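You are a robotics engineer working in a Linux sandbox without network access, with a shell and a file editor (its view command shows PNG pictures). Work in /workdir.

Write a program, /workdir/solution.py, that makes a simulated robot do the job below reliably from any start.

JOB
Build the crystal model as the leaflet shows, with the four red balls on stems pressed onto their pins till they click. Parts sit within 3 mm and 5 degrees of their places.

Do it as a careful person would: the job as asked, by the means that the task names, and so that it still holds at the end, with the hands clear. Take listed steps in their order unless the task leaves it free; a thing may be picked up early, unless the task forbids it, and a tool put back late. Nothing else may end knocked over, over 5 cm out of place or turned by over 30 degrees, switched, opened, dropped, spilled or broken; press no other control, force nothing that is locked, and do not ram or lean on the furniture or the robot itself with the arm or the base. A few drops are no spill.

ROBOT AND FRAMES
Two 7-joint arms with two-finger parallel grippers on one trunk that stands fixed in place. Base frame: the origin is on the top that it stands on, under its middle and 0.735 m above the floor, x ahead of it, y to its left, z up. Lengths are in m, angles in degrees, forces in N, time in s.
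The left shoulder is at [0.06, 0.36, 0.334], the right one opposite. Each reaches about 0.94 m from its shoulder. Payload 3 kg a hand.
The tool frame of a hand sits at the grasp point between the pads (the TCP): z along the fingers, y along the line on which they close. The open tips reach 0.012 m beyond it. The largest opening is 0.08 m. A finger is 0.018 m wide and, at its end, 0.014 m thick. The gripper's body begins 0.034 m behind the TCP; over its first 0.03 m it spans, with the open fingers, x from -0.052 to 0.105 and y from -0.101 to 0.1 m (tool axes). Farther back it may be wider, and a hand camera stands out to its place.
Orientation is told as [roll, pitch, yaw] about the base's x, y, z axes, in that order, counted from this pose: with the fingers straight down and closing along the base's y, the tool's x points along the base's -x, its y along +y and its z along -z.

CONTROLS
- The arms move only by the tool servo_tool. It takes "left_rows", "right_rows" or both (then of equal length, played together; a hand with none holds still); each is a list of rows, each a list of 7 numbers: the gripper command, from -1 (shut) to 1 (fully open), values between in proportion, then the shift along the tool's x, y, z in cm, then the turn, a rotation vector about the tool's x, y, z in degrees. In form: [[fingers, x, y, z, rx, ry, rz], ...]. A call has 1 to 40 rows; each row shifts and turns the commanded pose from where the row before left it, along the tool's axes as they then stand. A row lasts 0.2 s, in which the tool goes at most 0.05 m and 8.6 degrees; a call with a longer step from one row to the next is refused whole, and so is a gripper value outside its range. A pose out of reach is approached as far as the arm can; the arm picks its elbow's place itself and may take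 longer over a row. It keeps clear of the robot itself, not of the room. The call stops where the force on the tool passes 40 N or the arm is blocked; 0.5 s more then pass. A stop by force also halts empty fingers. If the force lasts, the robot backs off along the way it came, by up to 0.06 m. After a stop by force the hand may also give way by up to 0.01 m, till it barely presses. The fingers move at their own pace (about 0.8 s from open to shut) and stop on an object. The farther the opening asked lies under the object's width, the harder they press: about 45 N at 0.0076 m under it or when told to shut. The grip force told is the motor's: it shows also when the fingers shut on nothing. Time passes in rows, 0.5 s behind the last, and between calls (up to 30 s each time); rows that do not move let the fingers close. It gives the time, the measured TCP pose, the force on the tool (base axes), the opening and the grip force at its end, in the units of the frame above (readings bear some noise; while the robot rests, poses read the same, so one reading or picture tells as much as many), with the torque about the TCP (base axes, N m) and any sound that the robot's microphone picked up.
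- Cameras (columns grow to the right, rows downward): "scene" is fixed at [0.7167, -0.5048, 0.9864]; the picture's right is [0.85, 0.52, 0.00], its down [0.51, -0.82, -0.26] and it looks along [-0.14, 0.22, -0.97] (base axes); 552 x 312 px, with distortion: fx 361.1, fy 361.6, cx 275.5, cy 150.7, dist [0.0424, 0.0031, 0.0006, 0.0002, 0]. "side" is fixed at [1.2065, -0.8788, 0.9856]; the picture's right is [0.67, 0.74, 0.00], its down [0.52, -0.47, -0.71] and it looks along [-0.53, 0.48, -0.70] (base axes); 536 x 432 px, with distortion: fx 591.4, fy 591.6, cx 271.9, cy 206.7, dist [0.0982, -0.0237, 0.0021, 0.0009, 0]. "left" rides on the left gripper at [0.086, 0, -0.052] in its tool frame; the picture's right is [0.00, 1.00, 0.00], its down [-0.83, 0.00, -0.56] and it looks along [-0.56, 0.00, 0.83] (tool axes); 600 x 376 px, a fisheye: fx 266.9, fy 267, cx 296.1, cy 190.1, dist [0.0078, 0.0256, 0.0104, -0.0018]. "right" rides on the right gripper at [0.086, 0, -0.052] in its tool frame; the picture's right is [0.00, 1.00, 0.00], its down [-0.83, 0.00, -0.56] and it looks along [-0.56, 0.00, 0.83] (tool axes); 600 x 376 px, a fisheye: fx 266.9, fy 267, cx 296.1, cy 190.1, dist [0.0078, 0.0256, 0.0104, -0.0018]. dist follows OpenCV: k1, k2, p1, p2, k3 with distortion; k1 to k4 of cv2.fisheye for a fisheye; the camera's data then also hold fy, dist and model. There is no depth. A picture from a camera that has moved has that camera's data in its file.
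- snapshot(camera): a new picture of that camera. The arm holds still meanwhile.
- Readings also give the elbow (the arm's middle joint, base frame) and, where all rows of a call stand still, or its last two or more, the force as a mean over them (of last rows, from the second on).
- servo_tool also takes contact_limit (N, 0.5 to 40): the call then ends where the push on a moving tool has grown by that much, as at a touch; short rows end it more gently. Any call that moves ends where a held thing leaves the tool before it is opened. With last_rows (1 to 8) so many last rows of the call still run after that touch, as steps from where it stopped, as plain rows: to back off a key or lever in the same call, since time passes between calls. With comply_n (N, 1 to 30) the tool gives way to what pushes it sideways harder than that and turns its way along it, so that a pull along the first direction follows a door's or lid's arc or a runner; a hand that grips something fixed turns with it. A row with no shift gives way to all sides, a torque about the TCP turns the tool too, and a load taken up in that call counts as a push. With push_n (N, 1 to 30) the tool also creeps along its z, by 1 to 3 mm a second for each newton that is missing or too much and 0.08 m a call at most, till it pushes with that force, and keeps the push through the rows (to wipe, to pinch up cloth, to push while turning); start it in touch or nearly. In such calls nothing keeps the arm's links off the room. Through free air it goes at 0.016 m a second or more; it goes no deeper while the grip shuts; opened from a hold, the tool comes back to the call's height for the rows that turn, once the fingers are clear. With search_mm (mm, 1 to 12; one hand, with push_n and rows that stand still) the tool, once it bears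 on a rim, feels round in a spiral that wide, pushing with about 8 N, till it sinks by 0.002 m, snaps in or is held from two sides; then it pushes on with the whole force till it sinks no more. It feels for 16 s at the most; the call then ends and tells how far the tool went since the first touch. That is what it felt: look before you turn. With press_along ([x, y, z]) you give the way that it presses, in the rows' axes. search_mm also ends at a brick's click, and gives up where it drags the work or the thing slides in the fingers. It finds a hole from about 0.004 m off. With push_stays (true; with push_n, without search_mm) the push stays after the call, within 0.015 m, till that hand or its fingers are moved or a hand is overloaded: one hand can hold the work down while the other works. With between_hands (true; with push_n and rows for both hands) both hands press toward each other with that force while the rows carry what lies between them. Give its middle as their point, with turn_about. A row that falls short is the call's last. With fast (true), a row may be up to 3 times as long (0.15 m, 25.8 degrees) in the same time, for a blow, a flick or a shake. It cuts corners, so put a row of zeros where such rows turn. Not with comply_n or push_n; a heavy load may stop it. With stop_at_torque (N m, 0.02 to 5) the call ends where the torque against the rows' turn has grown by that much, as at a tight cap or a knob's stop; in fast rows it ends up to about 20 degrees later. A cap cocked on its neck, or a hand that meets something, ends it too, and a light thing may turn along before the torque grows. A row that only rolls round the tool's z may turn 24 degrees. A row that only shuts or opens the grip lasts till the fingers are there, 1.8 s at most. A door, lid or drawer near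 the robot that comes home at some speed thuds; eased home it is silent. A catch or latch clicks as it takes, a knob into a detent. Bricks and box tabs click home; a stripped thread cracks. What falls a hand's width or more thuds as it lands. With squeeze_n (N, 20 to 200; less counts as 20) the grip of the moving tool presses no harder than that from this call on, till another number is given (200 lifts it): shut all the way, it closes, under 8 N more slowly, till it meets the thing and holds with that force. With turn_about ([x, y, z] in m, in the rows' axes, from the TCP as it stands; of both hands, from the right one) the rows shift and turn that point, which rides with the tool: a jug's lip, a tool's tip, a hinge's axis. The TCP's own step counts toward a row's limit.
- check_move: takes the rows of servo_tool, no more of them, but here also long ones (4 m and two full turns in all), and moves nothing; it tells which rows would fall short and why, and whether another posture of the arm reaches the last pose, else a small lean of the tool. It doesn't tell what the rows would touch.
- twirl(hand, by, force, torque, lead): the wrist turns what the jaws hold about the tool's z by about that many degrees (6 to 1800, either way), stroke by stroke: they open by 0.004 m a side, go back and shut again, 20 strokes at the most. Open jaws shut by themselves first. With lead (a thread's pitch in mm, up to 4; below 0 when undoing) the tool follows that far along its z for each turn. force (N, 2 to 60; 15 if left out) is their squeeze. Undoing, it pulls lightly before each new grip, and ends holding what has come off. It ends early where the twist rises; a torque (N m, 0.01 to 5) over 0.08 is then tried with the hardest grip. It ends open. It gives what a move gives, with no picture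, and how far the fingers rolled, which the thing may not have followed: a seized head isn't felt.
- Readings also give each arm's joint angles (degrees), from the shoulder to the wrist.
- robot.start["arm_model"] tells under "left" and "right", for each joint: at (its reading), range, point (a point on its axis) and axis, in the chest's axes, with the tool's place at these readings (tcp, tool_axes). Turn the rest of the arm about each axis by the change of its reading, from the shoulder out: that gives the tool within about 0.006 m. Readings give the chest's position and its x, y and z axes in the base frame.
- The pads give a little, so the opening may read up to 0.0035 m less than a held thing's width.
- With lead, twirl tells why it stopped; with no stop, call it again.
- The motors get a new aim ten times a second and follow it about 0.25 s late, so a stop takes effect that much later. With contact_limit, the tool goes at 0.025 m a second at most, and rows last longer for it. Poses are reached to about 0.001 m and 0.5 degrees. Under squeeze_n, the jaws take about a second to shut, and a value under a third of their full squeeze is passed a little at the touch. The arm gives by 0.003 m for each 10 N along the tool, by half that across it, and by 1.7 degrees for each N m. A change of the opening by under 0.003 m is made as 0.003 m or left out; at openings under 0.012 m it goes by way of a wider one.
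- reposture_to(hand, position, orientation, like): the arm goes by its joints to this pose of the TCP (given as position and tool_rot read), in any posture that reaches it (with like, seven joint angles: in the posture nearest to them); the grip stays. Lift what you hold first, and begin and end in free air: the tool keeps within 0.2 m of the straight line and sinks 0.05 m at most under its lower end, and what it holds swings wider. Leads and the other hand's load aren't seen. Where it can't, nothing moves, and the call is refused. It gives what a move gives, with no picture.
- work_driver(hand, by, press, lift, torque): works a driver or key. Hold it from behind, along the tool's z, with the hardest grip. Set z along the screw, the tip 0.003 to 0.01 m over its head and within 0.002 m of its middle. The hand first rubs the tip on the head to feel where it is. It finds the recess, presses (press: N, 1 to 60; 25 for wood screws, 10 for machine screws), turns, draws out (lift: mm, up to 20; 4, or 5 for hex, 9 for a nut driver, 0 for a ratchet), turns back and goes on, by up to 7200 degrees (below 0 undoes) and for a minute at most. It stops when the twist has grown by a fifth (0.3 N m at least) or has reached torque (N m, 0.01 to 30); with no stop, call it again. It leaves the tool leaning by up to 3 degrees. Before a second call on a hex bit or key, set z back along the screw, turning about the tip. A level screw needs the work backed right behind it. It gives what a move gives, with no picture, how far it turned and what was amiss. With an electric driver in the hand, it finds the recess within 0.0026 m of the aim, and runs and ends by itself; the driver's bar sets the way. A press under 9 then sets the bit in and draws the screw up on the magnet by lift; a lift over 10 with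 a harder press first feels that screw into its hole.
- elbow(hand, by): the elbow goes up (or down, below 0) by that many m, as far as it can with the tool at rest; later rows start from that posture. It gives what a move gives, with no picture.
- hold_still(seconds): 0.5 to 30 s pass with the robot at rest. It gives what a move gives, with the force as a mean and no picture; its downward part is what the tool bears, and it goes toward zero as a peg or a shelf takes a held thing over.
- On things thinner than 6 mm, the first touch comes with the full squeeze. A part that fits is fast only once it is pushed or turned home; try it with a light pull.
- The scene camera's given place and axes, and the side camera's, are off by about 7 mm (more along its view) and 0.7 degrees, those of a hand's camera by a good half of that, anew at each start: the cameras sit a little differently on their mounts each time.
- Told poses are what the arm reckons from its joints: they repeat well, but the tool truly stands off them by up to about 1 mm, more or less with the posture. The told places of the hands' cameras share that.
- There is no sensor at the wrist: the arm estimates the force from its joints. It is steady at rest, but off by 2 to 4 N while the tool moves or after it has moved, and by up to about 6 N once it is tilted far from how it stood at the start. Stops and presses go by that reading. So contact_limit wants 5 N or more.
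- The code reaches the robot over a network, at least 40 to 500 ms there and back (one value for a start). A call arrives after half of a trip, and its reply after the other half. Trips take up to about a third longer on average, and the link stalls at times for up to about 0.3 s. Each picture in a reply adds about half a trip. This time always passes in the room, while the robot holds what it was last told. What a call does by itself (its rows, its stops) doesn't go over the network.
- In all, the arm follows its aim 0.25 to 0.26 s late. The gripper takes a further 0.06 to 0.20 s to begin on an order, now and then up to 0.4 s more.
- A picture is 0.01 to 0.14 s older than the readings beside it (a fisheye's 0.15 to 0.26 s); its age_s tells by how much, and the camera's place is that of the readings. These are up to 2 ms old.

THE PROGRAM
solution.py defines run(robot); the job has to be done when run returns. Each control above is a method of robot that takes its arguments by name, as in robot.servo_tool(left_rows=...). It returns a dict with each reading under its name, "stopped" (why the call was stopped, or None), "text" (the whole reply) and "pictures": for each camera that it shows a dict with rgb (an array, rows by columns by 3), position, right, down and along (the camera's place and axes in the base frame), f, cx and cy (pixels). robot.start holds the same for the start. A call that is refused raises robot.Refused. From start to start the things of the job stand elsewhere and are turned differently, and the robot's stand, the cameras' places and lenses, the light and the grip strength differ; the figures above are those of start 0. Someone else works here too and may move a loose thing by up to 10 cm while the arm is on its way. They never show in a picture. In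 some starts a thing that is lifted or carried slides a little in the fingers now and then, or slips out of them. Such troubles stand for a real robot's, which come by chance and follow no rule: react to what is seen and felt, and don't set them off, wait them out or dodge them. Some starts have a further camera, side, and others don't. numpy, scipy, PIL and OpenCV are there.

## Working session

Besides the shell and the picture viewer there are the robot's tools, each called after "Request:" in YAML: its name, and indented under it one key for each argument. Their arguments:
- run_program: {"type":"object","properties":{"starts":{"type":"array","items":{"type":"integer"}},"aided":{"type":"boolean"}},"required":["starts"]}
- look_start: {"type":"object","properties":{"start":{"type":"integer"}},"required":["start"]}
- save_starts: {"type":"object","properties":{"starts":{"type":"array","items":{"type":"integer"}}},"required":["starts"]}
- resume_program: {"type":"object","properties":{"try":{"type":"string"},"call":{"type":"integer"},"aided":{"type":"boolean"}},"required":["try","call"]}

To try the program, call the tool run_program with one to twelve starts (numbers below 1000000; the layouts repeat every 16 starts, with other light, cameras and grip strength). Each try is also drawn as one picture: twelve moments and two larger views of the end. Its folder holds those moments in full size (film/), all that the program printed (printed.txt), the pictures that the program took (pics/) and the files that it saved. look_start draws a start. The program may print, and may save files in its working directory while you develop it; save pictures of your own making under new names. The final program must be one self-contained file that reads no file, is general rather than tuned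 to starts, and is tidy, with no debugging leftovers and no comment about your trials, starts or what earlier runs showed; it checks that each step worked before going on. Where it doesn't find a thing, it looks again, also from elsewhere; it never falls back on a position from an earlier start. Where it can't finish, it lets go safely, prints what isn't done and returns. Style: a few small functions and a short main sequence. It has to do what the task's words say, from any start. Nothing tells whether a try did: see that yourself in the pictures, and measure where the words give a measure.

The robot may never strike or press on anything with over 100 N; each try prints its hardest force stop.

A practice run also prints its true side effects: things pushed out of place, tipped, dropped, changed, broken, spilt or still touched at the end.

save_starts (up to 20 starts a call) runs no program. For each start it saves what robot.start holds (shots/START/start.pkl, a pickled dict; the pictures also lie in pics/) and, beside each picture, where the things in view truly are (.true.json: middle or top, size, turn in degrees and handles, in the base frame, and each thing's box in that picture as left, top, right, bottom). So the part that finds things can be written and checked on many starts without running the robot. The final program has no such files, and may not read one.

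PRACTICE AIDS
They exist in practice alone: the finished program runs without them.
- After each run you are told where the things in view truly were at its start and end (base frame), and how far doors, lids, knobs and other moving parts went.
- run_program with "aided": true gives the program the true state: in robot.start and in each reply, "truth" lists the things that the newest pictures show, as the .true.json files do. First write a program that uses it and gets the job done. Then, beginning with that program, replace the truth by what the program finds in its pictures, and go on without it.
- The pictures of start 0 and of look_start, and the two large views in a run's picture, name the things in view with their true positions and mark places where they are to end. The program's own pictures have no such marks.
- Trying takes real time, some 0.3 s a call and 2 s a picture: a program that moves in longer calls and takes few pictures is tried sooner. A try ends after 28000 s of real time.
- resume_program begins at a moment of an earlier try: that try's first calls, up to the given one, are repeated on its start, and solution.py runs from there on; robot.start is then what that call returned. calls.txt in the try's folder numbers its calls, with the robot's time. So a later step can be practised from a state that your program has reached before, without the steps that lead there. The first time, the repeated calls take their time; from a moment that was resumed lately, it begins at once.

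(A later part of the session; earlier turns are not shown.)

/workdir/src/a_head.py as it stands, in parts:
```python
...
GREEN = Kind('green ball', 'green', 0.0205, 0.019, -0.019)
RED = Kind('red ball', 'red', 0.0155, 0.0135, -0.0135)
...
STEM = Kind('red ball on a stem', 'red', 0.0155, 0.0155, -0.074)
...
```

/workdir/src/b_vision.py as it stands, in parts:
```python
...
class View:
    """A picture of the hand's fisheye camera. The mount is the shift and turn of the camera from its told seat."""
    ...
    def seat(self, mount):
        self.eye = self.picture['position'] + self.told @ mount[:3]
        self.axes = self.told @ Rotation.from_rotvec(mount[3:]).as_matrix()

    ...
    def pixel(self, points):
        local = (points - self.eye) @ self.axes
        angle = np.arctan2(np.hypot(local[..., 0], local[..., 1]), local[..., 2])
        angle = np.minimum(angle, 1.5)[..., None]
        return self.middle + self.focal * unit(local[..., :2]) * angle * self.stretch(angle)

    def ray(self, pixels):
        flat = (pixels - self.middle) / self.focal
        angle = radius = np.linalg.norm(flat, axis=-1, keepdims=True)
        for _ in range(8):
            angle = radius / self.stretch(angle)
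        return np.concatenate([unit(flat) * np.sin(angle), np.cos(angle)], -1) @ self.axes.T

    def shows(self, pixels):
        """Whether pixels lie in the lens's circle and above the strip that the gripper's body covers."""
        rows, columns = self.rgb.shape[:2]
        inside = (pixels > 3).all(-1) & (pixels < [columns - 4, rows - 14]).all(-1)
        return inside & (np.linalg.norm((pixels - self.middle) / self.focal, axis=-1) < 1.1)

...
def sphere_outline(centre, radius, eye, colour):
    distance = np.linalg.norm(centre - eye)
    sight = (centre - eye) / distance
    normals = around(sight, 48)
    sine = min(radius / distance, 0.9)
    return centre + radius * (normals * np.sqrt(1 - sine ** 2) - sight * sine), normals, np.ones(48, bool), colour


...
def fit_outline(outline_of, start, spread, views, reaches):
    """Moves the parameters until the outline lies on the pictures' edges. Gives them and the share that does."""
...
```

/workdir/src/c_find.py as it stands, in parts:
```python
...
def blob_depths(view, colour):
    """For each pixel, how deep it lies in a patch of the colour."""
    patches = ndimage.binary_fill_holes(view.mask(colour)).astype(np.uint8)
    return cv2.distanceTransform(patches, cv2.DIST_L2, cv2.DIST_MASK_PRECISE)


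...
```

View /workdir/tmp/m.png

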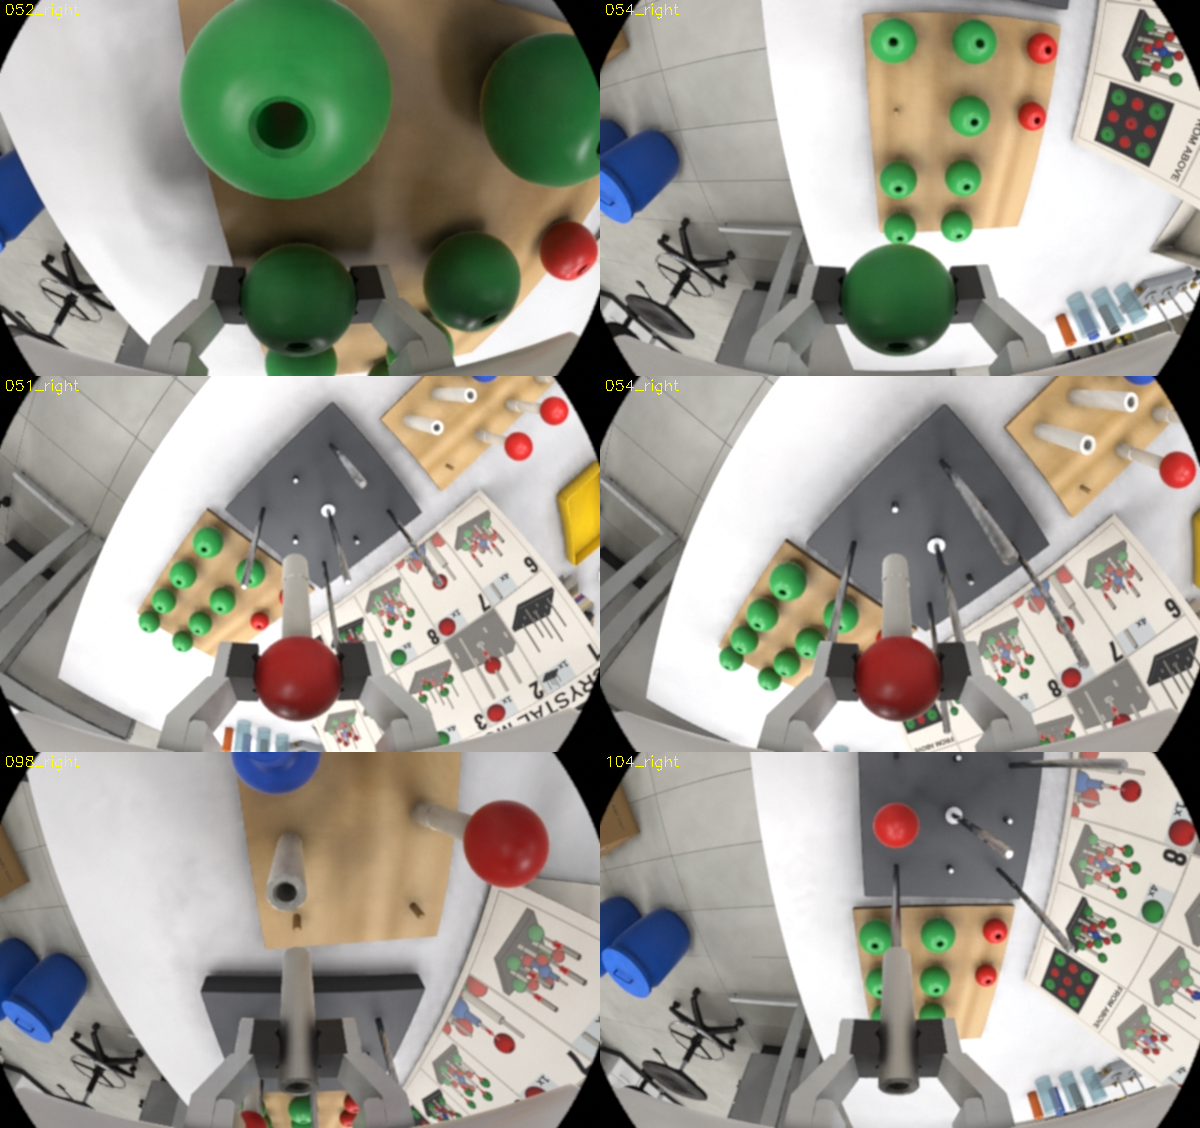

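```bash
cd /workdir && cat > dev/e5.py <<'E'
import numpy as np, time
from scipy.spatial.transform import Rotation
DOWN = np.diag([-1.0, 1.0, -1.0]); UP=np.array([0,0,1.]); SH=np.array([0.06,-0.36,0.334])
def unit(v): return v / (np.linalg.norm(v, axis=-1, keepdims=True) + 1e-12)
def frame(p): return Rotation.from_euler('ZYX', p[3:], degrees=True).as_matrix() @ DOWN
def posture(pose):
    rot=frame(pose); turn=np.radians(np.arange(-135,225,1.))
    outs=-np.cos(turn)[:,None]*rot[:,0]-np.sin(turn)[:,None]*rot[:,1]
    W=pose[:3]-0.207*rot[:,2]-0.088*outs
    d=np.linalg.norm(W-SH,axis=1,keepdims=True); line=(W-SH)/d
    a=np.arccos(np.clip((0.3928**2+d**2-0.3266**2)/(2*0.3928*d),-1,1))+0.2116
    fore=line*np.cos(a)-unit(UP-line*line[:,2:])*np.sin(a)
    hinge=np.cross(rot[:,2],outs)
    k=(abs((fore*hinge).sum(1))+((outs*fore).sum(1)<0.1)).argmin()
    return float(d[k,0].round(4)), int(np.degrees(turn[k]).round()), int(np.degrees(np.arccos(fore[k]@rot[:,2])).round())
class Hand:
    def __init__(s,robot,side): s.robot,s.side,s.reply,s.fingers=robot,side,robot.start,1.0; s.aim=s.pose()
    def pose(s):
        r,p,y=s.reply[s.side+'_tool_rot']; return np.array([*s.reply[s.side+'_position'],(y+125)%360-125,p,r])
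    def rows(s,way,step,turn):
        poses=[s.aim]
        for g in way:
            g=np.array(g,float); d=g-poses[-1]
            n=int(max(1,np.ceil(np.linalg.norm(d[:3])/step),np.ceil(abs(d[3:]).sum()/turn)))
            poses+=list(np.linspace(poses[-1],g,n+1)[1:])
        return [[s.fingers,*(100*(b[:3]-a[:3])@frame(a)).tolist(),*Rotation.from_matrix(frame(a).T@frame(b)).as_rotvec(degrees=True).tolist()] for a,b in zip(poses,poses[1:])]
    def go(s,*way,step=0.04,**kw):
        rows=s.rows(way,step,8); t0=s.reply['t']
        for i in range(0,len(rows),40):
            s.reply=s.robot.servo_tool(**{s.side+'_rows':rows[i:i+40]},**kw)
            if s.reply['stopped']: break
        s.aim=np.array(way[-1],float); e=s.pose()-s.aim
        if s.side=='right': print('go',s.aim.round(3).tolist(),'err',(e[:3]*1000).round(1),e[3:].round(1),'q',s.reply['right_joint angles'],'F',s.reply['right_ft_force'],posture(s.aim),'n',len(rows),'dt',round(s.reply['t']-t0,1),s.reply['stopped'] or '',[ (k,v) for k,v in s.reply.items() if 'short' in k])
        if np.linalg.norm(e[:3])>0.002: s.aim=s.pose()
    def check(s,*way):
        r=s.robot.check_move(**{s.side+'_rows':s.rows(way,0.3,40)}); return r.get('right hand would fall short')
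    def elbow(s,by):
        t0=s.reply['t']
        try: s.reply=s.robot.elbow(hand='right',by=by)
        except s.robot.Refused as e: print('refused',e); return
        e=s.pose()-s.aim
        print('elbow',by,'err',(e[:3]*1000).round(1),e[3:].round(1),'q',s.reply['right_joint angles'],s.reply['right_elbow'],'dt',round(s.reply['t']-t0,1),s.reply['stopped'])
def run(robot):
    l=Hand(robot,'left'); r=Hand(robot,'right')
    l.go([*l.aim[:2],0.42,0,0,0],[0.40,0.30,0.45,0,0,0])
    r.go([0.6,-0.36,0.3,0,0,0]); r.elbow(0.3)
    r.go([0.8,-0.36,0.25,180,35,0]); r.elbow(0.3)
    for tilt in (20,30,35,40,45,50):
        out=[]
        for rad in np.arange(0.84,0.905,0.004):
            p=np.array([0.06+rad,-0.36,0.027,180,tilt,0]); m=r.check(p+[-0.08,0,0.12,0,0,0],p)
            if m: print('far',tilt,round(rad,3),posture(p),str(m)[:230]); break
    r.fingers=0.3
    # free air beside the tray, over the table's edge
    for rad in (0.86,0.885,0.893):
        a=-0.2; p=np.array([0.06+rad*np.cos(a),-0.36+rad*np.sin(a),0.027,180+np.degrees(a),42,0])
        r.go(p+[-0.08,0,0.2,0,0,0]); r.go(p+[0,0,0.04,0,0,0]); r.go(p,contact_limit=8); r.go(p+[0,0,0.04,0,0,0],step=0.01); r.go(p+[-0.08,0,0.2,0,0,0])
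    r.go([0.45,-0.36,0.3,0,30,0]); r.elbow(0.3)
    r.fingers=-0.3; r.go([0.35,-0.36,0.2,0,45,0])
    for tilt in (0,10,20,30,40,50,60,70,-30,-45,-60):
        for rad in np.arange(0.29,0.08,-0.01):
            p=np.array([0.06+rad,-0.36,0.066,0 if tilt>=0 else 180,tilt,0]); m=r.check([0.45,-0.36,0.15,p[3],tilt,0],p+[0.05,0,0.05,0,0,0],p,p+[0,0,0.03,0,0,0],p+[0.06,0,0.08,0,0,0])
            if m: print('near',tilt,round(rad,3),posture(p),str(m)[:200]); break
    r.go([0.22,-0.36,0.13,0,60,0]); r.go([0.18,-0.36,0.11,0,60,0],contact_limit=8); r.elbow(0.3); robot.snapshot(camera='right'); robot.snapshot(camera='scene')
    r.go([0.28,-0.36,0.2,0,60,0],[0.55,-0.3,0.26,-90,45,0]);r.elbow(0.3)
    r.go([0.55,-0.3,0.26,90,0,0]);r.elbow(0.3); r.go([0.3,-0.2,0.2,45,30,0]);r.elbow(0.3)
    print('\n'*30)
E
cp dev/e5.py solution.py
```

```text
(no output)
```

Request:
run_program:
  starts: [5]

```text
start 5: the program ran to its end; ended at 162 s after 273 calls; force stops 0; side effects: none; picture: runs/006_start5/film.png
truly, at the start (base frame, m): strontium ball middle [0.713, -0.361, 0.027], turned -6.0 degrees; spacer tube middle [0.168, -0.361, 0.044], turned 1.0 degrees; strontium ball middle [0.721, -0.29, 0.027], turned -6.0 degrees; strontium ball middle [0.785, -0.369, 0.027], turned -6.0 degrees; spacer tube middle [0.217, -0.36, 0.044], turned 1.0 degrees; strontium ball middle [0.793, -0.297, 0.027], turned -6.0 degrees; strontium ball middle [0.856, -0.377, 0.027], turned -6.0 degrees; spacer tube middle [0.315, -0.358, 0.044], turned 1.0 degrees; strontium ball middle [0.864, -0.305, 0.027], turned -6.0 degrees; strontium ball middle [0.928, -0.384, 0.027], turned -6.0 degrees; spacer tube middle [0.364, -0.357, 0.044], turned 1.0 degrees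; strontium ball middle [0.936, -0.313, 0.027], turned -6.0 degrees; oxygen ball middle [0.729, -0.218, 0.022], turned -6.0 degrees; oxygen ball middle [0.8, -0.226, 0.022], turned -6.0 degrees; titanium ball middle [0.266, -0.359, 0.049], turned 1.0 degrees; oxygen stem middle [0.17, -0.28, 0.053], turned 91.0 degrees
truly, at the end (base frame, m): strontium ball middle [0.713, -0.361, 0.027], turned -6.0 degrees; spacer tube middle [0.168, -0.361, 0.044], turned 1.0 degrees; strontium ball middle [0.721, -0.29, 0.027], turned -6.0 degrees; strontium ball middle [0.785, -0.369, 0.027], turned -6.0 degrees; spacer tube middle [0.217, -0.36, 0.044], turned 1.0 degrees; strontium ball middle [0.793, -0.297, 0.027], turned -6.0 degrees; strontium ball middle [0.856, -0.377, 0.027], turned -6.0 degrees; spacer tube middle [0.315, -0.358, 0.044], turned 1.0 degrees; strontium ball middle [0.864, -0.305, 0.027], turned -6.0 degrees; strontium ball middle [0.928, -0.384, 0.027], turned -6.0 degrees; spacer tube middle [0.364, -0.357, 0.044], turned 1.0 degrees; strontium ball middle [0.936, -0.313, 0.027], turned -6.0 degrees; oxygen ball middle [0.729, -0.218, 0.022], turned -6.0 degrees; oxygen ball middle [0.8, -0.226, 0.022], turned -6.0 degrees; titanium ball middle [0.266, -0.359, 0.049], turned 1.0 degrees; oxygen stem middle [0.17, -0.28, 0.053], turned 91.0 degrees
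 and 0.0 degrees; another posture of the arm reaches the last pose)
near 50 0.11 (0.2225, 0, 54) row 3, 4 (row 3: the arm would meet the robot's body; short by 0.012 m and 0.0 degrees; another posture of the arm reaches the last pose)
near 60 0.11 (0.2607, 0, 62) row 3, 4 (row 3: the arm would meet the robot's body; short by 0.012 m and 0.0 degrees; another posture of the arm reaches the last pose)
near 70 0.11 (0.2974, 0, 71) row 3, 4 (row 3: the arm would meet the robot's body; short by 0.01 m and 0.0 degrees; another posture of the arm reaches the last pose)
near -30 0.17 (0.2023, 180, 39) row 9 (row 9: the arm would meet the robot's body; short by 0.009 m and 0.0 degrees; another posture of the arm reaches the last pose)
near -45 0.11 (0.203, 180, 50) row 9, 10 (row 9: the arm would meet the robot's body; short by 0.012 m and 0.0 degrees; another posture of the arm reaches the last pose)
near -60 0.11 (0.2607, 180, 62) row 10, 11 (row 10: the arm would meet the robot's body; short by 0.012 m and 0.0 degrees; another posture of the arm reaches the last pose)
go [0.22, -0.36, 0.13, 0.0, 60.0, 0.0] err [-1.3 -0.8  1.1] [0.  0.3 0. ] q [71.8, 6.0, -70.1, 159.2, 4.4, 79.3, -4.8] F [-1.1, -1.6, 0.2] (0.2963, 0, 79) n 4 dt 60.6  []
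go [0.18, -0.36, 0.11, 0.0, 60.0, 0.0] err [-0.7 -0.8  1. ] [-0.1  0.2 -0.1] q [71.4, 5.1, -69.3, 165.8, 4.4, 72.8, -4.3] F [-0.9, -0.1, -1.2] (0.2591, 0, 72) n 2 dt 2.7  []
elbow 0.3 err [-0.7 -0.8  1. ] [-0.1  0.2 -0.1] q [71.4, 5.1, -69.3, 165.8, 4.4, 72.8, -4.3] [0.151, -0.3311, 0.646] dt 1.1 None
go [0.55, -0.3, 0.26, -90.0, 45.0, 0.0] err [ 0.1 -0.9 -0.3] [-0.2  0.  -0.4] q [73.8, 8.4, -82.3, 131.6, 57.1, 70.9, 49.1] F [1.2, 0.1, 1.6] (0.4366, -53, 65) n 18 dt 5.5  []
elbow 0.3 err [ 0.  -1.  -0.7] [ 0.   0.  -0.2] q [73.7, 8.4, -82.2, 131.7, 57.2, 70.9, 48.9] [0.155, -0.3281, 0.645] dt 1.2 None
go [0.55, -0.3, 0.26, 90.0, 0.0, 0.0] err [-0.3 -0.5 -0.7] [0.  0.1 0. ] q [78.6, -11.8, -70.7, 134.4, -14.6, 50.5, -72.3] F [-0.3, -1.2, -0.5] (0.4269, 83, 49) n 29 dt 6.6  []
elbow 0.3 err [-0.2 -0.6 -0.8] [-0.2  0.1  0. ] q [58.2, -6.1, -50.8, 134.6, -6.3, 49.5, -78.2] [0.1239, -0.3778, 0.654] dt 1.7 None
go [0.3, -0.2, 0.2, 45.0, 30.0, 0.0] err [-0.7 -0.3  0.7] [0.  0.2 0. ] q [56.9, -15.4, -20.9, 153.6, -9.4, 71.3, -1.4] F [-1.2, -0.1, -0.7] (0.3265, 6, 70) n 10 dt 2.9  []
elbow 0.3 err [-0.6 -0.3  0.6] [0.3 0.2 0.2] q [56.9, -15.4, -21.0, 153.6, -9.3, 71.3, -1.7] [0.079, -0.384, 0.659] dt 1.2 None
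```

```bash
cd /workdir && head -38 runs/006_start5/printed.txt | cut -c1-260
```

```text
go [0.6, -0.36, 0.3, 0.0, 0.0, 0.0] err [ 0.   0.  -0.2] [ 0.  -0.2  0. ] q [-1.1, 0.5, 1.1, 122.9, 0.0, 56.4, 0.0] F [0.6, -0.7, -0.1] (0.484, 0, 57) n 3 dt 4.5  []
elbow 0.3 err [ 0.4 -0.1 -0.3] [0. 0. 0.] q [-1.1, 0.7, 1.1, 122.6, 0.0, 56.7, 0.0] [0.146, -0.3601, 0.6489] dt 1.2 None
go [0.8, -0.36, 0.25, 180.0, 35.0, 0.0] err [0.2 0.3 0.2] [ 0.1 -0.1 -0.1] q [-23.3, 29.6, 23.3, 105.4, -32.6, 14.0, -157.0] F [-0.9, -1.7, -0.3] (0.5503, 180, 11) n 27 dt 6.4  []
elbow 0.3 err [0.1 0.4 0.1] [-0.1 -0.1 -0.2] q [-12.9, 27.7, 12.6, 106.7, -18.0, 11.8, -167.0] [0.277, -0.3909, 0.576] dt 1.4 None
far 20 0.864 (0.7247, 180, 47) row 2 (row 2: the arm is stretched; short by 0.007 m and 0.0 degrees; no clear posture reaches the last pose from here)
far 30 0.884 (0.7249, 180, 34) row 2 (row 2: the arm is stretched; short by 0.008 m and 0.0 degrees; no clear posture reaches the last pose from here)
far 35 0.888 (0.7221, 180, 28) row 2 (row 2: the arm is stretched; short by 0.004 m and 0.0 degrees; no clear posture reaches the last pose from here)
far 40 0.896 (0.7251, 180, 21) row 2 (row 2: the arm is stretched; short by 0.008 m and 0.0 degrees; no clear posture reaches the last pose from here)
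far 45 0.896 (0.7226, 180, 15) row 2 (row 2: the arm is stretched; short by 0.004 m and 0.0 degrees; no clear posture reaches the last pose from here)
far 50 0.896 (0.7224, 180, 8) row 2 (row 2: the arm is stretched; short by 0.004 m and 0.0 degrees; no clear posture reaches the last pose from here)
go [0.823, -0.531, 0.227, 168.541, 42.0, 0.0] err [ 0.8 -0.5  0.8] [-0.   0.  -0.3] q [-21.0, 36.4, 7.6, 99.4, -16.4, 2.7, -169.2] F [-0.8, -0.5, -0.1] (0.5784, 188, 2) n 5 dt 29.4  []
go [0.903, -0.531, 0.067, 168.541, 42.0, 0.0] err [ 0.1 -0.2  1.2] [ 0.1  0.  -0.3] q [-15.2, 68.8, 3.9, 65.5, -13.4, 4.0, -170.8] F [-1.0, -1.0, 1.2] (0.7888, 0, 32) n 5 dt 1.9  []
go [0.903, -0.531, 0.027, 168.541, 42.0, 0.0] err [ 0.  -0.1  0. ] [ 0.1  0.  -0.2] q [-15.0, 75.4, 3.8, 59.4, -14.0, 3.4, -170.4] F [-0.5, -0.4, 0.7] (0.7925, 0, 29) n 2 dt 2.5  []
go [0.903, -0.531, 0.067, 168.541, 42.0, 0.0] err [0.4 0.2 0. ] [ 0.1  0.  -0.2] q [-15.5, 69.0, 4.2, 65.1, -14.9, 4.1, -169.6] F [-1.3, 0.3, -1.7] (0.7888, 0, 32) n 5 dt 1.9  []
go [0.823, -0.531, 0.227, 168.541, 42.0, 0.0] err [ 0.3  0.2 -0.1] [ 0.1  0.1 -0.2] q [-20.0, 36.4, 6.7, 99.7, -14.4, 2.3, -170.6] F [0.7, -0.2, -0.1] (0.5784, 188, 2) n 5 dt 2.0  []
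go [0.847, -0.536, 0.227, 168.541, 42.0, 0.0] err [ 0.8 -0.5  0.5] [ 0.1 -0.1 -0.2] q [-20.2, 40.4, 7.5, 92.4, -14.5, 5.8, -171.1] F [-0.2, 0.0, -1.1] (0.6032, 186, 5) n 1 dt 1.1  []
go [0.927, -0.536, 0.067, 168.541, 42.0, 0.0] err [-0.3  0.1 -0.5] [ 0.1 -0.2 -0.2] q [-16.1, 76.3, 7.2, 51.2, -15.8, 11.2, -171.4] F [-0.7, 0.6, -0.3] (0.7025, 180, 10) n 5 dt 2.0  []
go [0.927, -0.536, 0.027, 168.541, 42.0, 0.0] err [ 0.4 -0.5  0. ] [ 0.1  0.  -0.2] q [-15.7, 85.5, 8.2, 40.2, -15.6, 12.8, -172.9] F [0.2, 1.0, 0.2] (0.7133, 180, 12) n 2 dt 2.5  []
go [0.927, -0.536, 0.067, 168.541, 42.0, 0.0] err [ 0.6 -0.2  0.3] [ 0.1  0.  -0.2] q [-16.4, 76.7, 7.7, 50.5, -16.8, 11.4, -170.9] F [1.9, -0.5, -1.0] (0.7025, 180, 10) n 5 dt 1.8  []
go [0.847, -0.536, 0.227, 168.541, 42.0, 0.0] err [ 1.  -0.5 -0.5] [ 0.1  0.  -0.2] q [-21.0, 40.6, 8.3, 92.3, -16.7, 5.7, -169.4] F [1.5, 0.9, 0.8] (0.6032, 186, 5) n 5 dt 2.0  []
go [0.855, -0.537, 0.227, 168.541, 42.0, 0.0] err [ 1.2 -0.7  0.3] [ 0.1  0.  -0.2] q [-21.2, 41.9, 8.7, 89.8, -16.7, 7.0, -169.8] F [-1.3, 0.8, 1.4] (0.6111, 185, 6) n 1 dt 1.1  []
go [0.935, -0.537, 0.067, 168.541, 42.0, 0.0] err [1.1 0.3 0.6] [ 0.1 -0.1 -0.2] q [-15.5, 80.2, 7.5, 43.7, -13.9, 14.7, -173.6] F [-0.3, 0.2, -0.3] (0.7102, 180, 14) n 5 dt 1.9  []
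go [0.935, -0.537, 0.027, 168.541, 42.0, 0.0] err [-0.4 -0.1  5. ] [ 0.1  0.  -0.2] q [-14.0, 92.3, 7.9, 26.6, -11.3, 19.3, -176.8] F [1.3, 0.3, 0.4] (0.721, 180, 19) n 2 dt 2.3  []
go [0.935, -0.537, 0.067, 168.541, 42.0, 0.0] err [ 0.   0.8 -1. ] [-0.1 -0.1  0.4] q [-14.2, 79.8, 4.9, 44.6, -11.8, 14.0, -173.1] F [-0.3, -0.5, -0.6] (0.7102, 180, 14) n 4 dt 1.7  []
go [0.855, -0.537, 0.227, 168.541, 42.0, 0.0] err [0.1 1.3 0. ] [-0.   0.   0.4] q [-19.2, 41.6, 6.6, 90.3, -16.1, 6.6, -169.0] F [0.4, -0.6, 0.8] (0.6111, 185, 6) n 5 dt 2.0  []
go [0.45, -0.36, 0.3, 0.0, 30.0, 0.0] err [1.2 2.7 0.1] [-0.3 -0.2 -0.2] q [73.0, -18.2, -68.6, 127.8, -12.0, 89.4, 13.6] F [-0.1, -0.8, -0.7] (0.4582, 0, 88) n 23 dt 5.4  []
elbow 0.3 err [-0.2 -0.5 -0.2] [0.3 0.2 0.2] q [66.8, -14.2, -63.5, 127.8, -9.0, 88.9, 10.0] [0.112, -0.4268, 0.6491] dt 1.4 None
go [0.35, -0.36, 0.2, 0.0, 45.0, 0.0] err [-1.5 -0.8  0.3] [0.  0.2 0.1] q [68.3, -7.9, -68.5, 143.6, -5.1, 84.7, 5.6] F [-1.4, -1.6, -0.8] (0.3815, 0, 84) n 4 dt 1.7  []
near 0 0.29 (0.211, 0, 5) row 4 (row 4: joint 4 at its end (1 is at the shoulder); short by 0.006 m and 0.0 degrees; another posture of the arm reaches the last pose)
near 10 0.22 (0.1762, 0, 16) row 4 (row 4: the arm would meet the robot's body; short by 0.02 m and 0.0 degrees; another posture of the arm reaches the last pose)
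near 20 0.19 (0.1833, 0, 29) row 4 (row 4: the arm would meet the robot's body; short by 0.007 m and 0.0 degrees; another posture of the arm reaches the last pose)
near 30 0.15 (0.1828, 0, 38) row 4 (row 4: the arm would meet the robot's body; short by 0.02 m and 0.0 degrees; another posture of the arm reaches the last pose)
near 40 0.11 (0.1834, 0, 45) row 3, 4 (row 3: the arm would meet the robot's body; short by 0.01 m and 0.0 degrees; another posture of the arm reaches the last pose)
near 50 0.11 (0.2225, 0, 54) row 3, 4 (row 3: the arm would meet the robot's body; short by 0.012 m and 0.0 degrees; another posture of the arm reaches the last pose)
near 60 0.11 (0.2607, 0, 62) row 3, 4 (row 3: the arm would meet the robot's body; short by 0.012 m and 0.0 degrees; another posture of the arm reaches the last pose)
near 70 0.11 (0.2974, 0, 71) row 3, 4 (row 3: the arm would meet the robot's body; short by 0.01 m and 0.0 degrees; another posture of the arm reaches the last pose)
near -30 0.17 (0.2023, 180, 39) row 9 (row 9: the arm would meet the robot's body; short by 0.009 m and 0.0 degrees; another posture of the arm reaches the last pose)
near -45 0.11 (0.203, 180, 50) row 9, 10 (row 9: the arm would meet the robot's body; short by 0.012 m and 0.0 degrees; another posture of the arm reaches the last pose)
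```

```bash
cd /workdir && python3 - <<'E'
s=open('dev/e5.py').read()
s=s[:s.index('def run(robot)')]
open('dev/h5.py','w').write(s)
s+='''
import re
def reposture(r):
    q=list(r.reply['right_joint angles']); t0=r.reply['t']; q0=list(q)
    q[0],q[2],q[4]=float(np.degrees(np.arctan2(r.aim[1]+0.36,r.aim[0]-0.06))),0,0
    try: r.reply=r.robot.reposture_to(hand='right',position=r.aim[:3].tolist(),orientation=r.aim[:2:-1].tolist(),like=q)
    except r.robot.Refused as e: print('refused',e); return
    e=r.pose()-r.aim
    print('repost',q0,'->',r.reply['right_joint angles'],(e[:3]*1000).round(1),e[3:].round(1),round(r.reply['t']-t0,1),r.reply['stopped'])
def run(robot):
    l=Hand(robot,'left'); r=Hand(robot,'right')
    l.go([*l.aim[:2],0.42,0,0,0],[0.40,0.30,0.45,0,0,0])
    r.go([0.8,-0.36,0.25,180,35,0]); reposture(r)
    r.fingers=-0.3; r.go([0.38,-0.36,0.25,0,45,0]); reposture(r); r.go([0.35,-0.36,0.2,0,45,0])
    def probe(az,yaw,tilt,z,roll=0):
        a=np.radians(az); d=np.array([np.cos(a),np.sin(a),0,0,0,0]); b=np.array([0.06,-0.36,z,yaw+az,tilt,roll])
        m=r.check(b+0.3*d+[0,0,0.1,0,0,0],b+0.2*d,b+0.09*d)
        if not m: return 'ok'
        k=re.search(r'row (\\d+): ([^;]*); short by ([\\d.]+)',m)
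        return f"{0.09+float(k.group(3)):.3f}{k.group(2)[-4:]}{'*' if ',' in m.split('(')[0] else ''}"
    for g in (-1,-0.5,0.2):
        r.fingers=g; print('fingers',g,[probe(0,0,t,0.066) for t in (40,60)])
    r.fingers=-0.4
    for z in (0.04,0.055,0.066,0.075,0.085,0.1,0.13,0.16,0.2):
        print('z',z,[probe(0,0,t,z) for t in (30,40,50,60,70,80)])
    for az in (0,10,20,40,60):
        print('az',az,[probe(az,0,t,0.07) for t in (30,40,50,60,70,80)])
    for yaw in (-45,-30,-15,15,30,45):
        print('yaw',yaw,[probe(0,yaw,t,0.07) for t in (40,50,60,70,80)])
    for t in (0,10,20):
        print('tilt',t,[probe(az,0,t,0.08) for az in (0,30)])
    print('\\n'*30)
'''
open('solution.py','w').write(s)
E
```

```text
(no output)
```

Request:
run_program:
  starts: [5]

```text
start 5: the program ran to its end; ended at 67 s after 132 calls; force stops 0; side effects: none; picture: runs/007_start5/film.png
truly, at the start (base frame, m): strontium ball middle [0.713, -0.361, 0.027], turned -6.0 degrees; spacer tube middle [0.168, -0.361, 0.044], turned 1.0 degrees; strontium ball middle [0.721, -0.29, 0.027], turned -6.0 degrees; strontium ball middle [0.785, -0.369, 0.027], turned -6.0 degrees; spacer tube middle [0.217, -0.36, 0.044], turned 1.0 degrees; strontium ball middle [0.793, -0.297, 0.027], turned -6.0 degrees; strontium ball middle [0.856, -0.377, 0.027], turned -6.0 degrees; spacer tube middle [0.315, -0.358, 0.044], turned 1.0 degrees; strontium ball middle [0.864, -0.305, 0.027], turned -6.0 degrees; strontium ball middle [0.928, -0.384, 0.027], turned -6.0 degrees; spacer tube middle [0.364, -0.357, 0.044], turned 1.0 degrees; strontium ball middle [0.936, -0.313, 0.027], turned -6.0 degrees; oxygen ball middle [0.729, -0.218, 0.022], turned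 -6.0 degrees; oxygen ball middle [0.8, -0.226, 0.022], turned -6.0 degrees; titanium ball middle [0.266, -0.359, 0.049], turned 1.0 degrees; oxygen stem middle [0.17, -0.28, 0.053], turned 91.0 degrees
truly, at the end (base frame, m): strontium ball middle [0.713, -0.361, 0.027], turned -6.0 degrees; spacer tube middle [0.168, -0.361, 0.044], turned 1.0 degrees; strontium ball middle [0.721, -0.29, 0.027], turned -6.0 degrees; strontium ball middle [0.785, -0.369, 0.027], turned -6.0 degrees; spacer tube middle [0.217, -0.36, 0.044], turned 1.0 degrees; strontium ball middle [0.793, -0.297, 0.027], turned -6.0 degrees; strontium ball middle [0.856, -0.377, 0.027], turned -6.0 degrees; spacer tube middle [0.315, -0.358, 0.044], turned 1.0 degrees; strontium ball middle [0.864, -0.305, 0.027], turned -6.0 degrees; strontium ball middle [0.928, -0.384, 0.027], turned -6.0 degrees; spacer tube middle [0.364, -0.357, 0.044], turned 1.0 degrees; strontium ball middle [0.936, -0.313, 0.027], turned -6.0 degrees; oxygen ball middle [0.729, -0.218, 0.022], turned -6.0 degrees; oxygen ball middle [0.8, -0.226, 0.022], turned -6.0 degrees; titanium ball middle [0.266, -0.359, 0.049], turned 1.0 degrees; oxygen stem middle [0.17, -0.28, 0.053], turned 91.0 degrees
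[-26.0, 30.3, 26.1, 105.2, -36.8, 14.6, -154.3] -> [-10.0, 27.3, 9.7, 106.9, -14.1, 11.5, -169.6] [-0.1 -0.3  1.3] [-0.2 -0.1 -0.2] 2.4 None
go [0.38, -0.36, 0.25, 0.0, 45.0, 0.0] err [-0.8  0.1 -0.7] [-0.2 -0.1 -0.1] q [42.5, -4.8, -42.2, 135.6, -2.0, 92.8, 2.6] F [-1.1, 0.0, -1.6] (0.4229, 0, 93) n 24 dt 6.4  []
repost [42.5, -4.8, -42.2, 135.6, -2.0, 92.8, 2.6] -> [5.7, -3.4, -5.7, 135.4, -0.2, 92.9, 0.4] [ 0.3 -0.2 -0.2] [-0.2 -0.1 -0.1] 2.3 None
go [0.35, -0.36, 0.2, 0.0, 45.0, 0.0] err [ 0.1 -0.3 -0.6] [-0.2  0.  -0.1] q [5.6, -2.7, -5.7, 143.5, -0.2, 84.2, 0.3] F [0.0, 0.2, 0.3] (0.3815, 0, 84) n 2 dt 1.2  []
fingers -1 ['0.141der)', '0.117body']
fingers -0.5 ['0.141der)', '0.117body']
fingers 0.2 ['0.141der)', '0.117body']
z 0.04 ['0.174der)', '0.143body', '0.127body', '0.117body', '0.117body', '0.116body']
z 0.055 ['0.178der)', '0.138der)', '0.117body', '0.117body', '0.116body', '0.116body']
z 0.066 ['0.147body', '0.141der)', '0.117body', '0.117body', '0.117body', '0.116body']
z 0.075 ['0.150der)', '0.118body', '0.117body', '0.117body', '0.117body', '0.116body']
z 0.085 ['0.153body', '0.118body', '0.117body', '0.117body', '0.116body', '0.116body']
z 0.1 ['0.156body', '0.119body', '0.117body', '0.117body', '0.117body', '0.116body']
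z 0.13 ['0.160body', '0.124body', '0.118body', '0.117body', '0.117body', '0.116body']
z 0.16 ['0.159body', '0.124body', '0.110der)', '0.110body', '0.111body', '0.113body']
z 0.2 ['0.160body', '0.132der)', '0.101der)', 'ok', 'ok', 'ok']
az 0 ['0.148body', '0.141der)', '0.117body', '0.117body', '0.116body', '0.116body']
az 10 ['0.148body', '0.141der)', '0.117body', '0.117body', '0.117body', '0.116body']
az 20 ['0.145body', '0.141der)', '0.119body', '0.119body', '0.119body', '0.117body']
az 40 ['0.138der)', '0.141der)', '0.119body', '0.119body', '0.119body', '0.117body']
az 60 ['0.138der)', '0.141der)', '0.119body', '0.119body', '0.119body', '0.117body']
yaw -45 ['0.131body', '0.131body', '0.131body', '0.131body', '0.131body']
yaw -30 ['0.127body', '0.127body', '0.127body', '0.127body', '0.125body']
yaw -15 ['0.119body', '0.119body', '0.119body', '0.119body', '0.117body']
yaw 15 ['0.122body', '0.122body', '0.122body', '0.122body', '0.121body']
yaw 30 ['0.151der)', '0.130body', '0.130body', '0.128body', '0.127body']
yaw 45 ['0.133body', '0.133body', '0.133body', '0.133body', '0.131body']
tilt 0 ['0.196body*', '0.177der)*']
tilt 10 ['0.131body*', '0.121der)*']
tilt 20 ['0.188der)', '0.183der)']
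```

```bash
cd /workdir && head -32 runs/007_start5/printed.txt | cut -c1-220
```

```text
go [0.8, -0.36, 0.25, 180.0, 35.0, 0.0] err [-0.6 -0.5 -0.4] [0.4 0.  0.2] q [-26.0, 30.3, 26.1, 105.2, -36.8, 14.6, -154.3] F [0.5, 0.0, 1.0] (0.5503, 180, 11) n 27 dt 9.3  []
repost [-26.0, 30.3, 26.1, 105.2, -36.8, 14.6, -154.3] -> [-10.0, 27.3, 9.7, 106.9, -14.1, 11.5, -169.6] [-0.1 -0.3  1.3] [-0.2 -0.1 -0.2] 2.4 None
go [0.38, -0.36, 0.25, 0.0, 45.0, 0.0] err [-0.8  0.1 -0.7] [-0.2 -0.1 -0.1] q [42.5, -4.8, -42.2, 135.6, -2.0, 92.8, 2.6] F [-1.1, 0.0, -1.6] (0.4229, 0, 93) n 24 dt 6.4  []
repost [42.5, -4.8, -42.2, 135.6, -2.0, 92.8, 2.6] -> [5.7, -3.4, -5.7, 135.4, -0.2, 92.9, 0.4] [ 0.3 -0.2 -0.2] [-0.2 -0.1 -0.1] 2.3 None
go [0.35, -0.36, 0.2, 0.0, 45.0, 0.0] err [ 0.1 -0.3 -0.6] [-0.2  0.  -0.1] q [5.6, -2.7, -5.7, 143.5, -0.2, 84.2, 0.3] F [0.0, 0.2, 0.3] (0.3815, 0, 84) n 2 dt 1.2  []
fingers -1 ['0.141der)', '0.117body']
fingers -0.5 ['0.141der)', '0.117body']
fingers 0.2 ['0.141der)', '0.117body']
z 0.04 ['0.174der)', '0.143body', '0.127body', '0.117body', '0.117body', '0.116body']
z 0.055 ['0.178der)', '0.138der)', '0.117body', '0.117body', '0.116body', '0.116body']
z 0.066 ['0.147body', '0.141der)', '0.117body', '0.117body', '0.117body', '0.116body']
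z 0.075 ['0.150der)', '0.118body', '0.117body', '0.117body', '0.117body', '0.116body']
z 0.085 ['0.153body', '0.118body', '0.117body', '0.117body', '0.116body', '0.116body']
z 0.1 ['0.156body', '0.119body', '0.117body', '0.117body', '0.117body', '0.116body']
z 0.13 ['0.160body', '0.124body', '0.118body', '0.117body', '0.117body', '0.116body']
z 0.16 ['0.159body', '0.124body', '0.110der)', '0.110body', '0.111body', '0.113body']
z 0.2 ['0.160body', '0.132der)', '0.101der)', 'ok', 'ok', 'ok']
az 0 ['0.148body', '0.141der)', '0.117body', '0.117body', '0.116body', '0.116body']
az 10 ['0.148body', '0.141der)', '0.117body', '0.117body', '0.117body', '0.116body']
az 20 ['0.145body', '0.141der)', '0.119body', '0.119body', '0.119body', '0.117body']
az 40 ['0.138der)', '0.141der)', '0.119body', '0.119body', '0.119body', '0.117body']
az 60 ['0.138der)', '0.141der)', '0.119body', '0.119body', '0.119body', '0.117body']
yaw -45 ['0.131body', '0.131body', '0.131body', '0.131body', '0.131body']
yaw -30 ['0.127body', '0.127body', '0.127body', '0.127body', '0.125body']
yaw -15 ['0.119body', '0.119body', '0.119body', '0.119body', '0.117body']
yaw 15 ['0.122body', '0.122body', '0.122body', '0.122body', '0.121body']
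yaw 30 ['0.151der)', '0.130body', '0.130body', '0.128body', '0.127body']
yaw 45 ['0.133body', '0.133body', '0.133body', '0.133body', '0.131body']
tilt 0 ['0.196body*', '0.177der)*']
tilt 10 ['0.131body*', '0.121der)*']
tilt 20 ['0.188der)', '0.183der)']
```

```bash
cd /workdir && cat > dev/t2.py <<'E'
import pickle,sys,time
exec(''.join(open('src/'+f).read() for f in ('a_head.py','b_vision.py','c_find.py')))
np.set_printoptions(suppress=True,linewidth=200)
def load(run,i):
    r=pickle.load(open(f'{run}/snap{i:03d}.pkl','rb')); return r['pictures']['right'],r.get('truth')
def sights(view,kind):
    depth=blob_depths(view,kind.colour); out=[]
    for row, column in np.argwhere((depth > 8) & (depth == ndimage.maximum_filter(depth, 15))):
        guess=view.eye+kind.radius*view.focal[0]/depth[row,column]*view.ray(np.array([column,row]))
        c,share=fit_outline(lambda x, eye: [sphere_outline(x, kind.radius, eye, kind.colour)],guess,np.full(3,0.05),[view],(4,2))
        n=view.shows(view.pixel(sphere_outline(c,kind.radius,view.eye,'')[0])).mean()
        if share>0.85 and n>0.9 and all(np.linalg.norm(c-o)>0.01 for o in out): out.append(c)
    return out
for s in sys.argv[1:]:
    run=f'runs/005_start{s}'; print('==',s)
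    V=[View(load(run,i)[0],np.zeros(6)) for i in range(10)]; tr=load(run,0)[1]
    T=np.array([x['centre'] for x in tr]); t=time.time()
    obs=[];places=[];kinds=[]
    for kind,z in ((GREEN,0.027),(RED,0.022),(STEM,0.082)):
      for v in V:
        for c in sights(v,kind):
            if abs(c[2]-z)>0.02: continue
            p=v.eye+(c-v.eye)*(z-v.eye[2])/(c[2]-v.eye[2])
            k=[i for i,q in enumerate(places) if np.linalg.norm(q-p)<0.025]
            if not k: places.append(p); kinds.append(kind); k=[len(places)-1]
            obs.append((v,k[0],(c-v.eye)@v.axes,kind))
    cnt=np.bincount([o[1] for o in obs]); obs=[o for o in obs if cnt[o[1]]>1]
    places=np.array(places); print(len(obs),cnt,time.time()-t)
    for hs in (0.0004,0.01):
        def errors(x):
            P=x[6:].reshape(-1,3)
            for v in V: v.seat(x[:6])
            return np.concatenate([*[np.cross(unit(P[i]-v.eye)@v.axes,unit(c))/0.001 for v,i,c,_ in obs],(P-places).ravel()/np.tile([0.05,0.05,hs],len(P)),x[:3]/0.005,x[3:6]/0.01])
        r=least_squares(errors,np.r_[np.zeros(6),places.ravel()],loss='soft_l1',x_scale=0.001); x=r.x; e=errors(x)[:3*len(obs)].reshape(-1,3)
        P=x[6:].reshape(-1,3); sd=np.sqrt(np.diag(np.linalg.inv(r.jac.T@r.jac)))[:6]
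        print('hs',hs,'mount',(x[:3]*1000).round(2),np.degrees(x[3:6]).round(2),'sd',(sd[:3]*1000).round(2),np.degrees(sd[3:]).round(2),'res mrad',np.median(np.linalg.norm(e,axis=1)).round(2))
        g=[i for i,k in enumerate(kinds) if k is GREEN and cnt[i]>1]
        print('  green err',(np.mean([P[i]-T[np.linalg.norm(T-P[i],axis=1).argmin()] for i in g],0)*1000).round(2),'stem z',[float((P[i,2]*1000).round(1)) for i,k in enumerate(kinds) if k is STEM and cnt[i]>1])
        for kind in (GREEN,RED,STEM):
            b=np.array([(267*kind.radius/np.linalg.norm(c),267*kind.radius/np.linalg.norm(P[i]-v.eye)) for v,i,c,k in obs if k is kind])
            if len(b) and hs<0.001: print('  ',kind.name,'r px',b[:,1].mean().round(1),'bias',(b[:,0]-b[:,1]).mean().round(2),(b[:,0]-b[:,1]).std().round(2))
    print('  per view',[ (np.mean([ee for ee,o in zip(e,obs) if o[0] is v],0)[:2]).round(1).tolist() if any(o[0] is v for o in obs) else None for v in V])
E
python3 dev/t2.py 2 5 8 12 14 15
```

```text
== 2
87 [6 6 7 6 6 4 5 6 6 7 5 7 8 8] 1.8893401622772217
hs 0.0004 mount [-0.45  0.86  5.47] [-0.23  0.6  -0.29] sd [0.28 0.35 0.2 ] [0.06 0.04 0.03] res mrad 1.38
  green err [ 0.88 -1.18 -0.16] stem z [82.1, 82.2, 82.3, 82.3]
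   green ball r px 13.7 bias -0.19 0.06
   red ball r px 10.5 bias -0.22 0.03
   red ball on a stem r px 11.5 bias -0.13 0.04
hs 0.01 mount [-0.55  0.79  5.62] [-0.21  0.62 -0.29] sd [0.29 0.35 0.22] [0.06 0.04 0.03] res mrad 1.3
  green err [ 1.17 -1.31 -0.96] stem z [82.1, 82.4, 82.6, 82.4]
  per view [[-1.2, 2.5], [-0.1, -0.6], [-0.0, -0.4], [-0.1, 1.4], [0.1, 3.4], [-0.1, -1.2], [0.9, 0.2], [-0.4, -1.0], [0.0, -0.9], [0.9, 2.8]]
== 5
86 [6 6 6 6 5 7 5 5 1 7 6 1 5 7 7 8] 2.0066099166870117
hs 0.0004 mount [ 1.44  0.05 -3.53] [0.04 0.05 0.13] sd [0.2  0.3  0.18] [0.05 0.03 0.02] res mrad 0.69
  green err [-0.66 -0.71 -0.08] stem z [82.2, 82.3, 82.2, 82.2]
   green ball r px 13.2 bias -0.29 0.07
   red ball r px 10.4 bias -0.32 0.05
   red ball on a stem r px 11.9 bias -0.3 0.05
hs 0.01 mount [ 1.27  0.2  -3.48] [0.07 0.07 0.15] sd [0.2 0.3 0.2] [0.05 0.03 0.02] res mrad 0.66
  green err [-0.57 -0.8  -0.41] stem z [83.0, 82.8, 82.5, 82.5]
  per view [[1.0, 0.1], [0.1, 0.8], [0.2, -0.5], [-0.1, 0.2], [-0.3, 0.1], [0.2, -0.1], [0.2, -0.7], [-0.7, -0.0], [-0.5, 0.3], [0.1, 0.5]]
== 8
87 [6 6 6 7 7 6 6 5 6 7 1 6 8 7 4] 2.007293462753296
hs 0.0004 mount [-2.14  1.51  2.06] [0.15 0.38 0.44] sd [0.36 0.43 0.24] [0.07 0.05 0.03] res mrad 2.08
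  green err [ 1.13 -1.29 -0.07] stem z [82.5, 82.4, 82.4, 82.1]
   green ball r px 13.5 bias -0.21 0.06
   red ball r px 10.8 bias -0.25 0.05
   red ball on a stem r px 11.3 bias -0.19 0.05
hs 0.01 mount [-2.26  1.53  1.9 ] [0.15 0.4  0.45] sd [0.35 0.44 0.28] [0.07 0.05 0.03] res mrad 2.1
  green err [ 1.18 -1.36 -0.23] stem z [83.2, 83.1, 82.8, 82.6]
  per view [[0.3, 0.7], [-0.1, 3.1], [0.2, -0.4], [0.3, 1.9], [2.2, 0.9], [-1.0, -2.9], [1.1, -1.1], [-1.4, 0.6], [-0.3, -0.2], [-2.2, -2.1]]
== 12
82 [7 7 7 6 6 4 5 2 1 5 4 1 6 8 8 7] 2.113895893096924
hs 0.0004 mount [-0.42  2.74  1.37] [ 1.1  -0.1  -0.37] sd [0.33 0.45 0.25] [0.08 0.05 0.03] res mrad 2.7
  green err [ 1.63 -1.33  0.03] stem z [81.9, 82.3, 82.1, 82.1]
   green ball r px 13.6 bias -0.44 0.1
   red ball r px 10.8 bias -0.56 0.05
   red ball on a stem r px 12.4 bias -0.51 0.09
hs 0.01 mount [-0.69  3.06  1.24] [ 1.11 -0.06 -0.35] sd [0.37 0.54 0.27] [0.09 0.05 0.04] res mrad 2.43
  green err [ 0.36 -0.49  2.56] stem z [82.3, 83.3, 82.9, 82.6]
  per view [[0.1, 3.7], [-2.2, 2.2], [1.2, 1.0], [0.1, -0.2], [-0.6, 1.5], [2.2, -1.6], [-0.1, -4.3], [-0.8, -0.6], [-3.5, 1.4], [-1.9, -1.0]]
== 14
83 [6 6 7 6 7 7 5 4 6 5 1 5 7 7 5] 1.8314521312713623
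hs 0.0004 mount [-1.05  0.78  3.72] [-0.01 -0.28 -0.3 ] sd [0.27 0.39 0.21] [0.07 0.04 0.02] res mrad 1.36
  green err [ 1.07 -1.18  0.09] stem z [82.0, 82.1, 82.0, 81.9]
   green ball r px 13.5 bias -0.46 0.1
   red ball r px 11.1 bias -0.48 0.05
   red ball on a stem r px 11.7 bias -0.52 0.05
hs 0.01 mount [-0.99  0.62  3.75] [-0.04 -0.29 -0.31] sd [0.3  0.41 0.26] [0.07 0.04 0.03] res mrad 1.21
  green err [ 0.6  -1.14  0.74] stem z [82.1, 82.2, 82.0, 81.9]
  per view [[-0.9, 3.5], [-0.9, 1.2], [0.3, -0.4], [0.5, 0.5], [-0.6, 1.0], [0.8, -0.1], [1.4, -1.9], [-1.0, -1.1], [-0.4, -0.1], [-0.7, 0.1]]
== 15
90 [6 6 7 7 7 6 5 4 1 7 6 1 6 8 8 7] 2.0233209133148193
hs 0.0004 mount [-0.27  1.64 -3.52] [ 0.61  0.29 -0.25] sd [0.3  0.36 0.24] [0.06 0.04 0.03] res mrad 1.93
  green err [ 1.26 -0.45 -0.01] stem z [82.0, 82.0, 81.9, 81.8]
   green ball r px 13.0 bias -0.26 0.08
   red ball r px 10.5 bias -0.29 0.04
   red ball on a stem r px 12.2 bias -0.22 0.06
hs 0.01 mount [-0.13  1.37 -3.41] [ 0.59  0.27 -0.26] sd [0.31 0.39 0.26] [0.06 0.05 0.03] res mrad 1.78
  green err [ 1.26 -0.49 -0.22] stem z [81.7, 81.6, 81.5, 81.5]
  per view [[-0.6, 4.6], [-0.6, 0.8], [1.2, -0.3], [-0.4, 2.0], [-0.2, 1.8], [2.6, -1.8], [-0.0, -0.8], [-1.0, -0.3], [0.1, 0.1], [-0.9, -1.2]]
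```

```bash
cd /workdir && sed -e "s|^np.set_printoptions.*|np.set_printoptions(suppress=True,linewidth=200)\nimport os\nG=float(os.environ['G'])\ndef edge_profiles(view, piece, reach):\n    points, normals, seen, colour = piece\n    pixels = view.pixel(points)\n    ways = unit(view.pixel(points + 1e-4 * normals) - pixels)\n    steps = np.arange(-reach - 1.25, reach + 1.3, 0.5)\n    colours = view.sample(pixels[:, None] + ways[:, None] * steps[:, None],255*(view.rgb/255)**G)\n    change = colours[:, :-3] - colours[:, 3:]\n    strength = change @ CONTRAST[colour] if os.environ['M']=='c' else np.linalg.norm(change, axis=-1) * 0.6\n    strength = strength / (colours.mean((1, 2))[:, None] + 60)\n    return pixels, ways, seen \& view.shows(pixels), strength|" dev/t2.py > dev/t2b.py; for m in c n; do for g in 1 2.2; do echo "mode $m gamma $g"; M=$m G=$g python3 dev/t2b.py 2 12 14 | grep -E "bias|hs 0.0004" | awk '/bias/{printf "%s/%s ", $(NF-1), $NF} /hs/{printf "| res %s: ", $NF}'; echo; done; done
```

```text
mode c gamma 1
| res 1.38: -0.19/0.06 -0.22/0.03 -0.13/0.04 | res 2.7: -0.44/0.1 -0.56/0.05 -0.51/0.09 | res 1.36: -0.46/0.1 -0.48/0.05 -0.52/0.05 
mode c gamma 2.2
| res 0.8: 0.65/0.08 0.09/0.83 | res 2.15: 0.39/0.09 0.38/0.1 0.57/0.07 | res 1.35: 0.39/0.11 0.46/0.16 0.57/0.49 
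mode n gamma 1
| res 1.54: -0.05/0.08 0.01/0.05 0.1/0.04 | res 2.43: -0.28/0.07 -0.27/0.07 -0.28/0.06 | res 1.32: -0.2/0.07 -0.22/0.06 -0.22/0.05 
mode n gamma 2.2
| res 1.56: 0.18/0.12 0.23/0.06 0.3/0.05 | res 2.35: 0.15/0.06 0.18/0.06 0.2/0.05 | res 1.29: 0.21/0.1 0.24/0.05 0.27/0.06 
```

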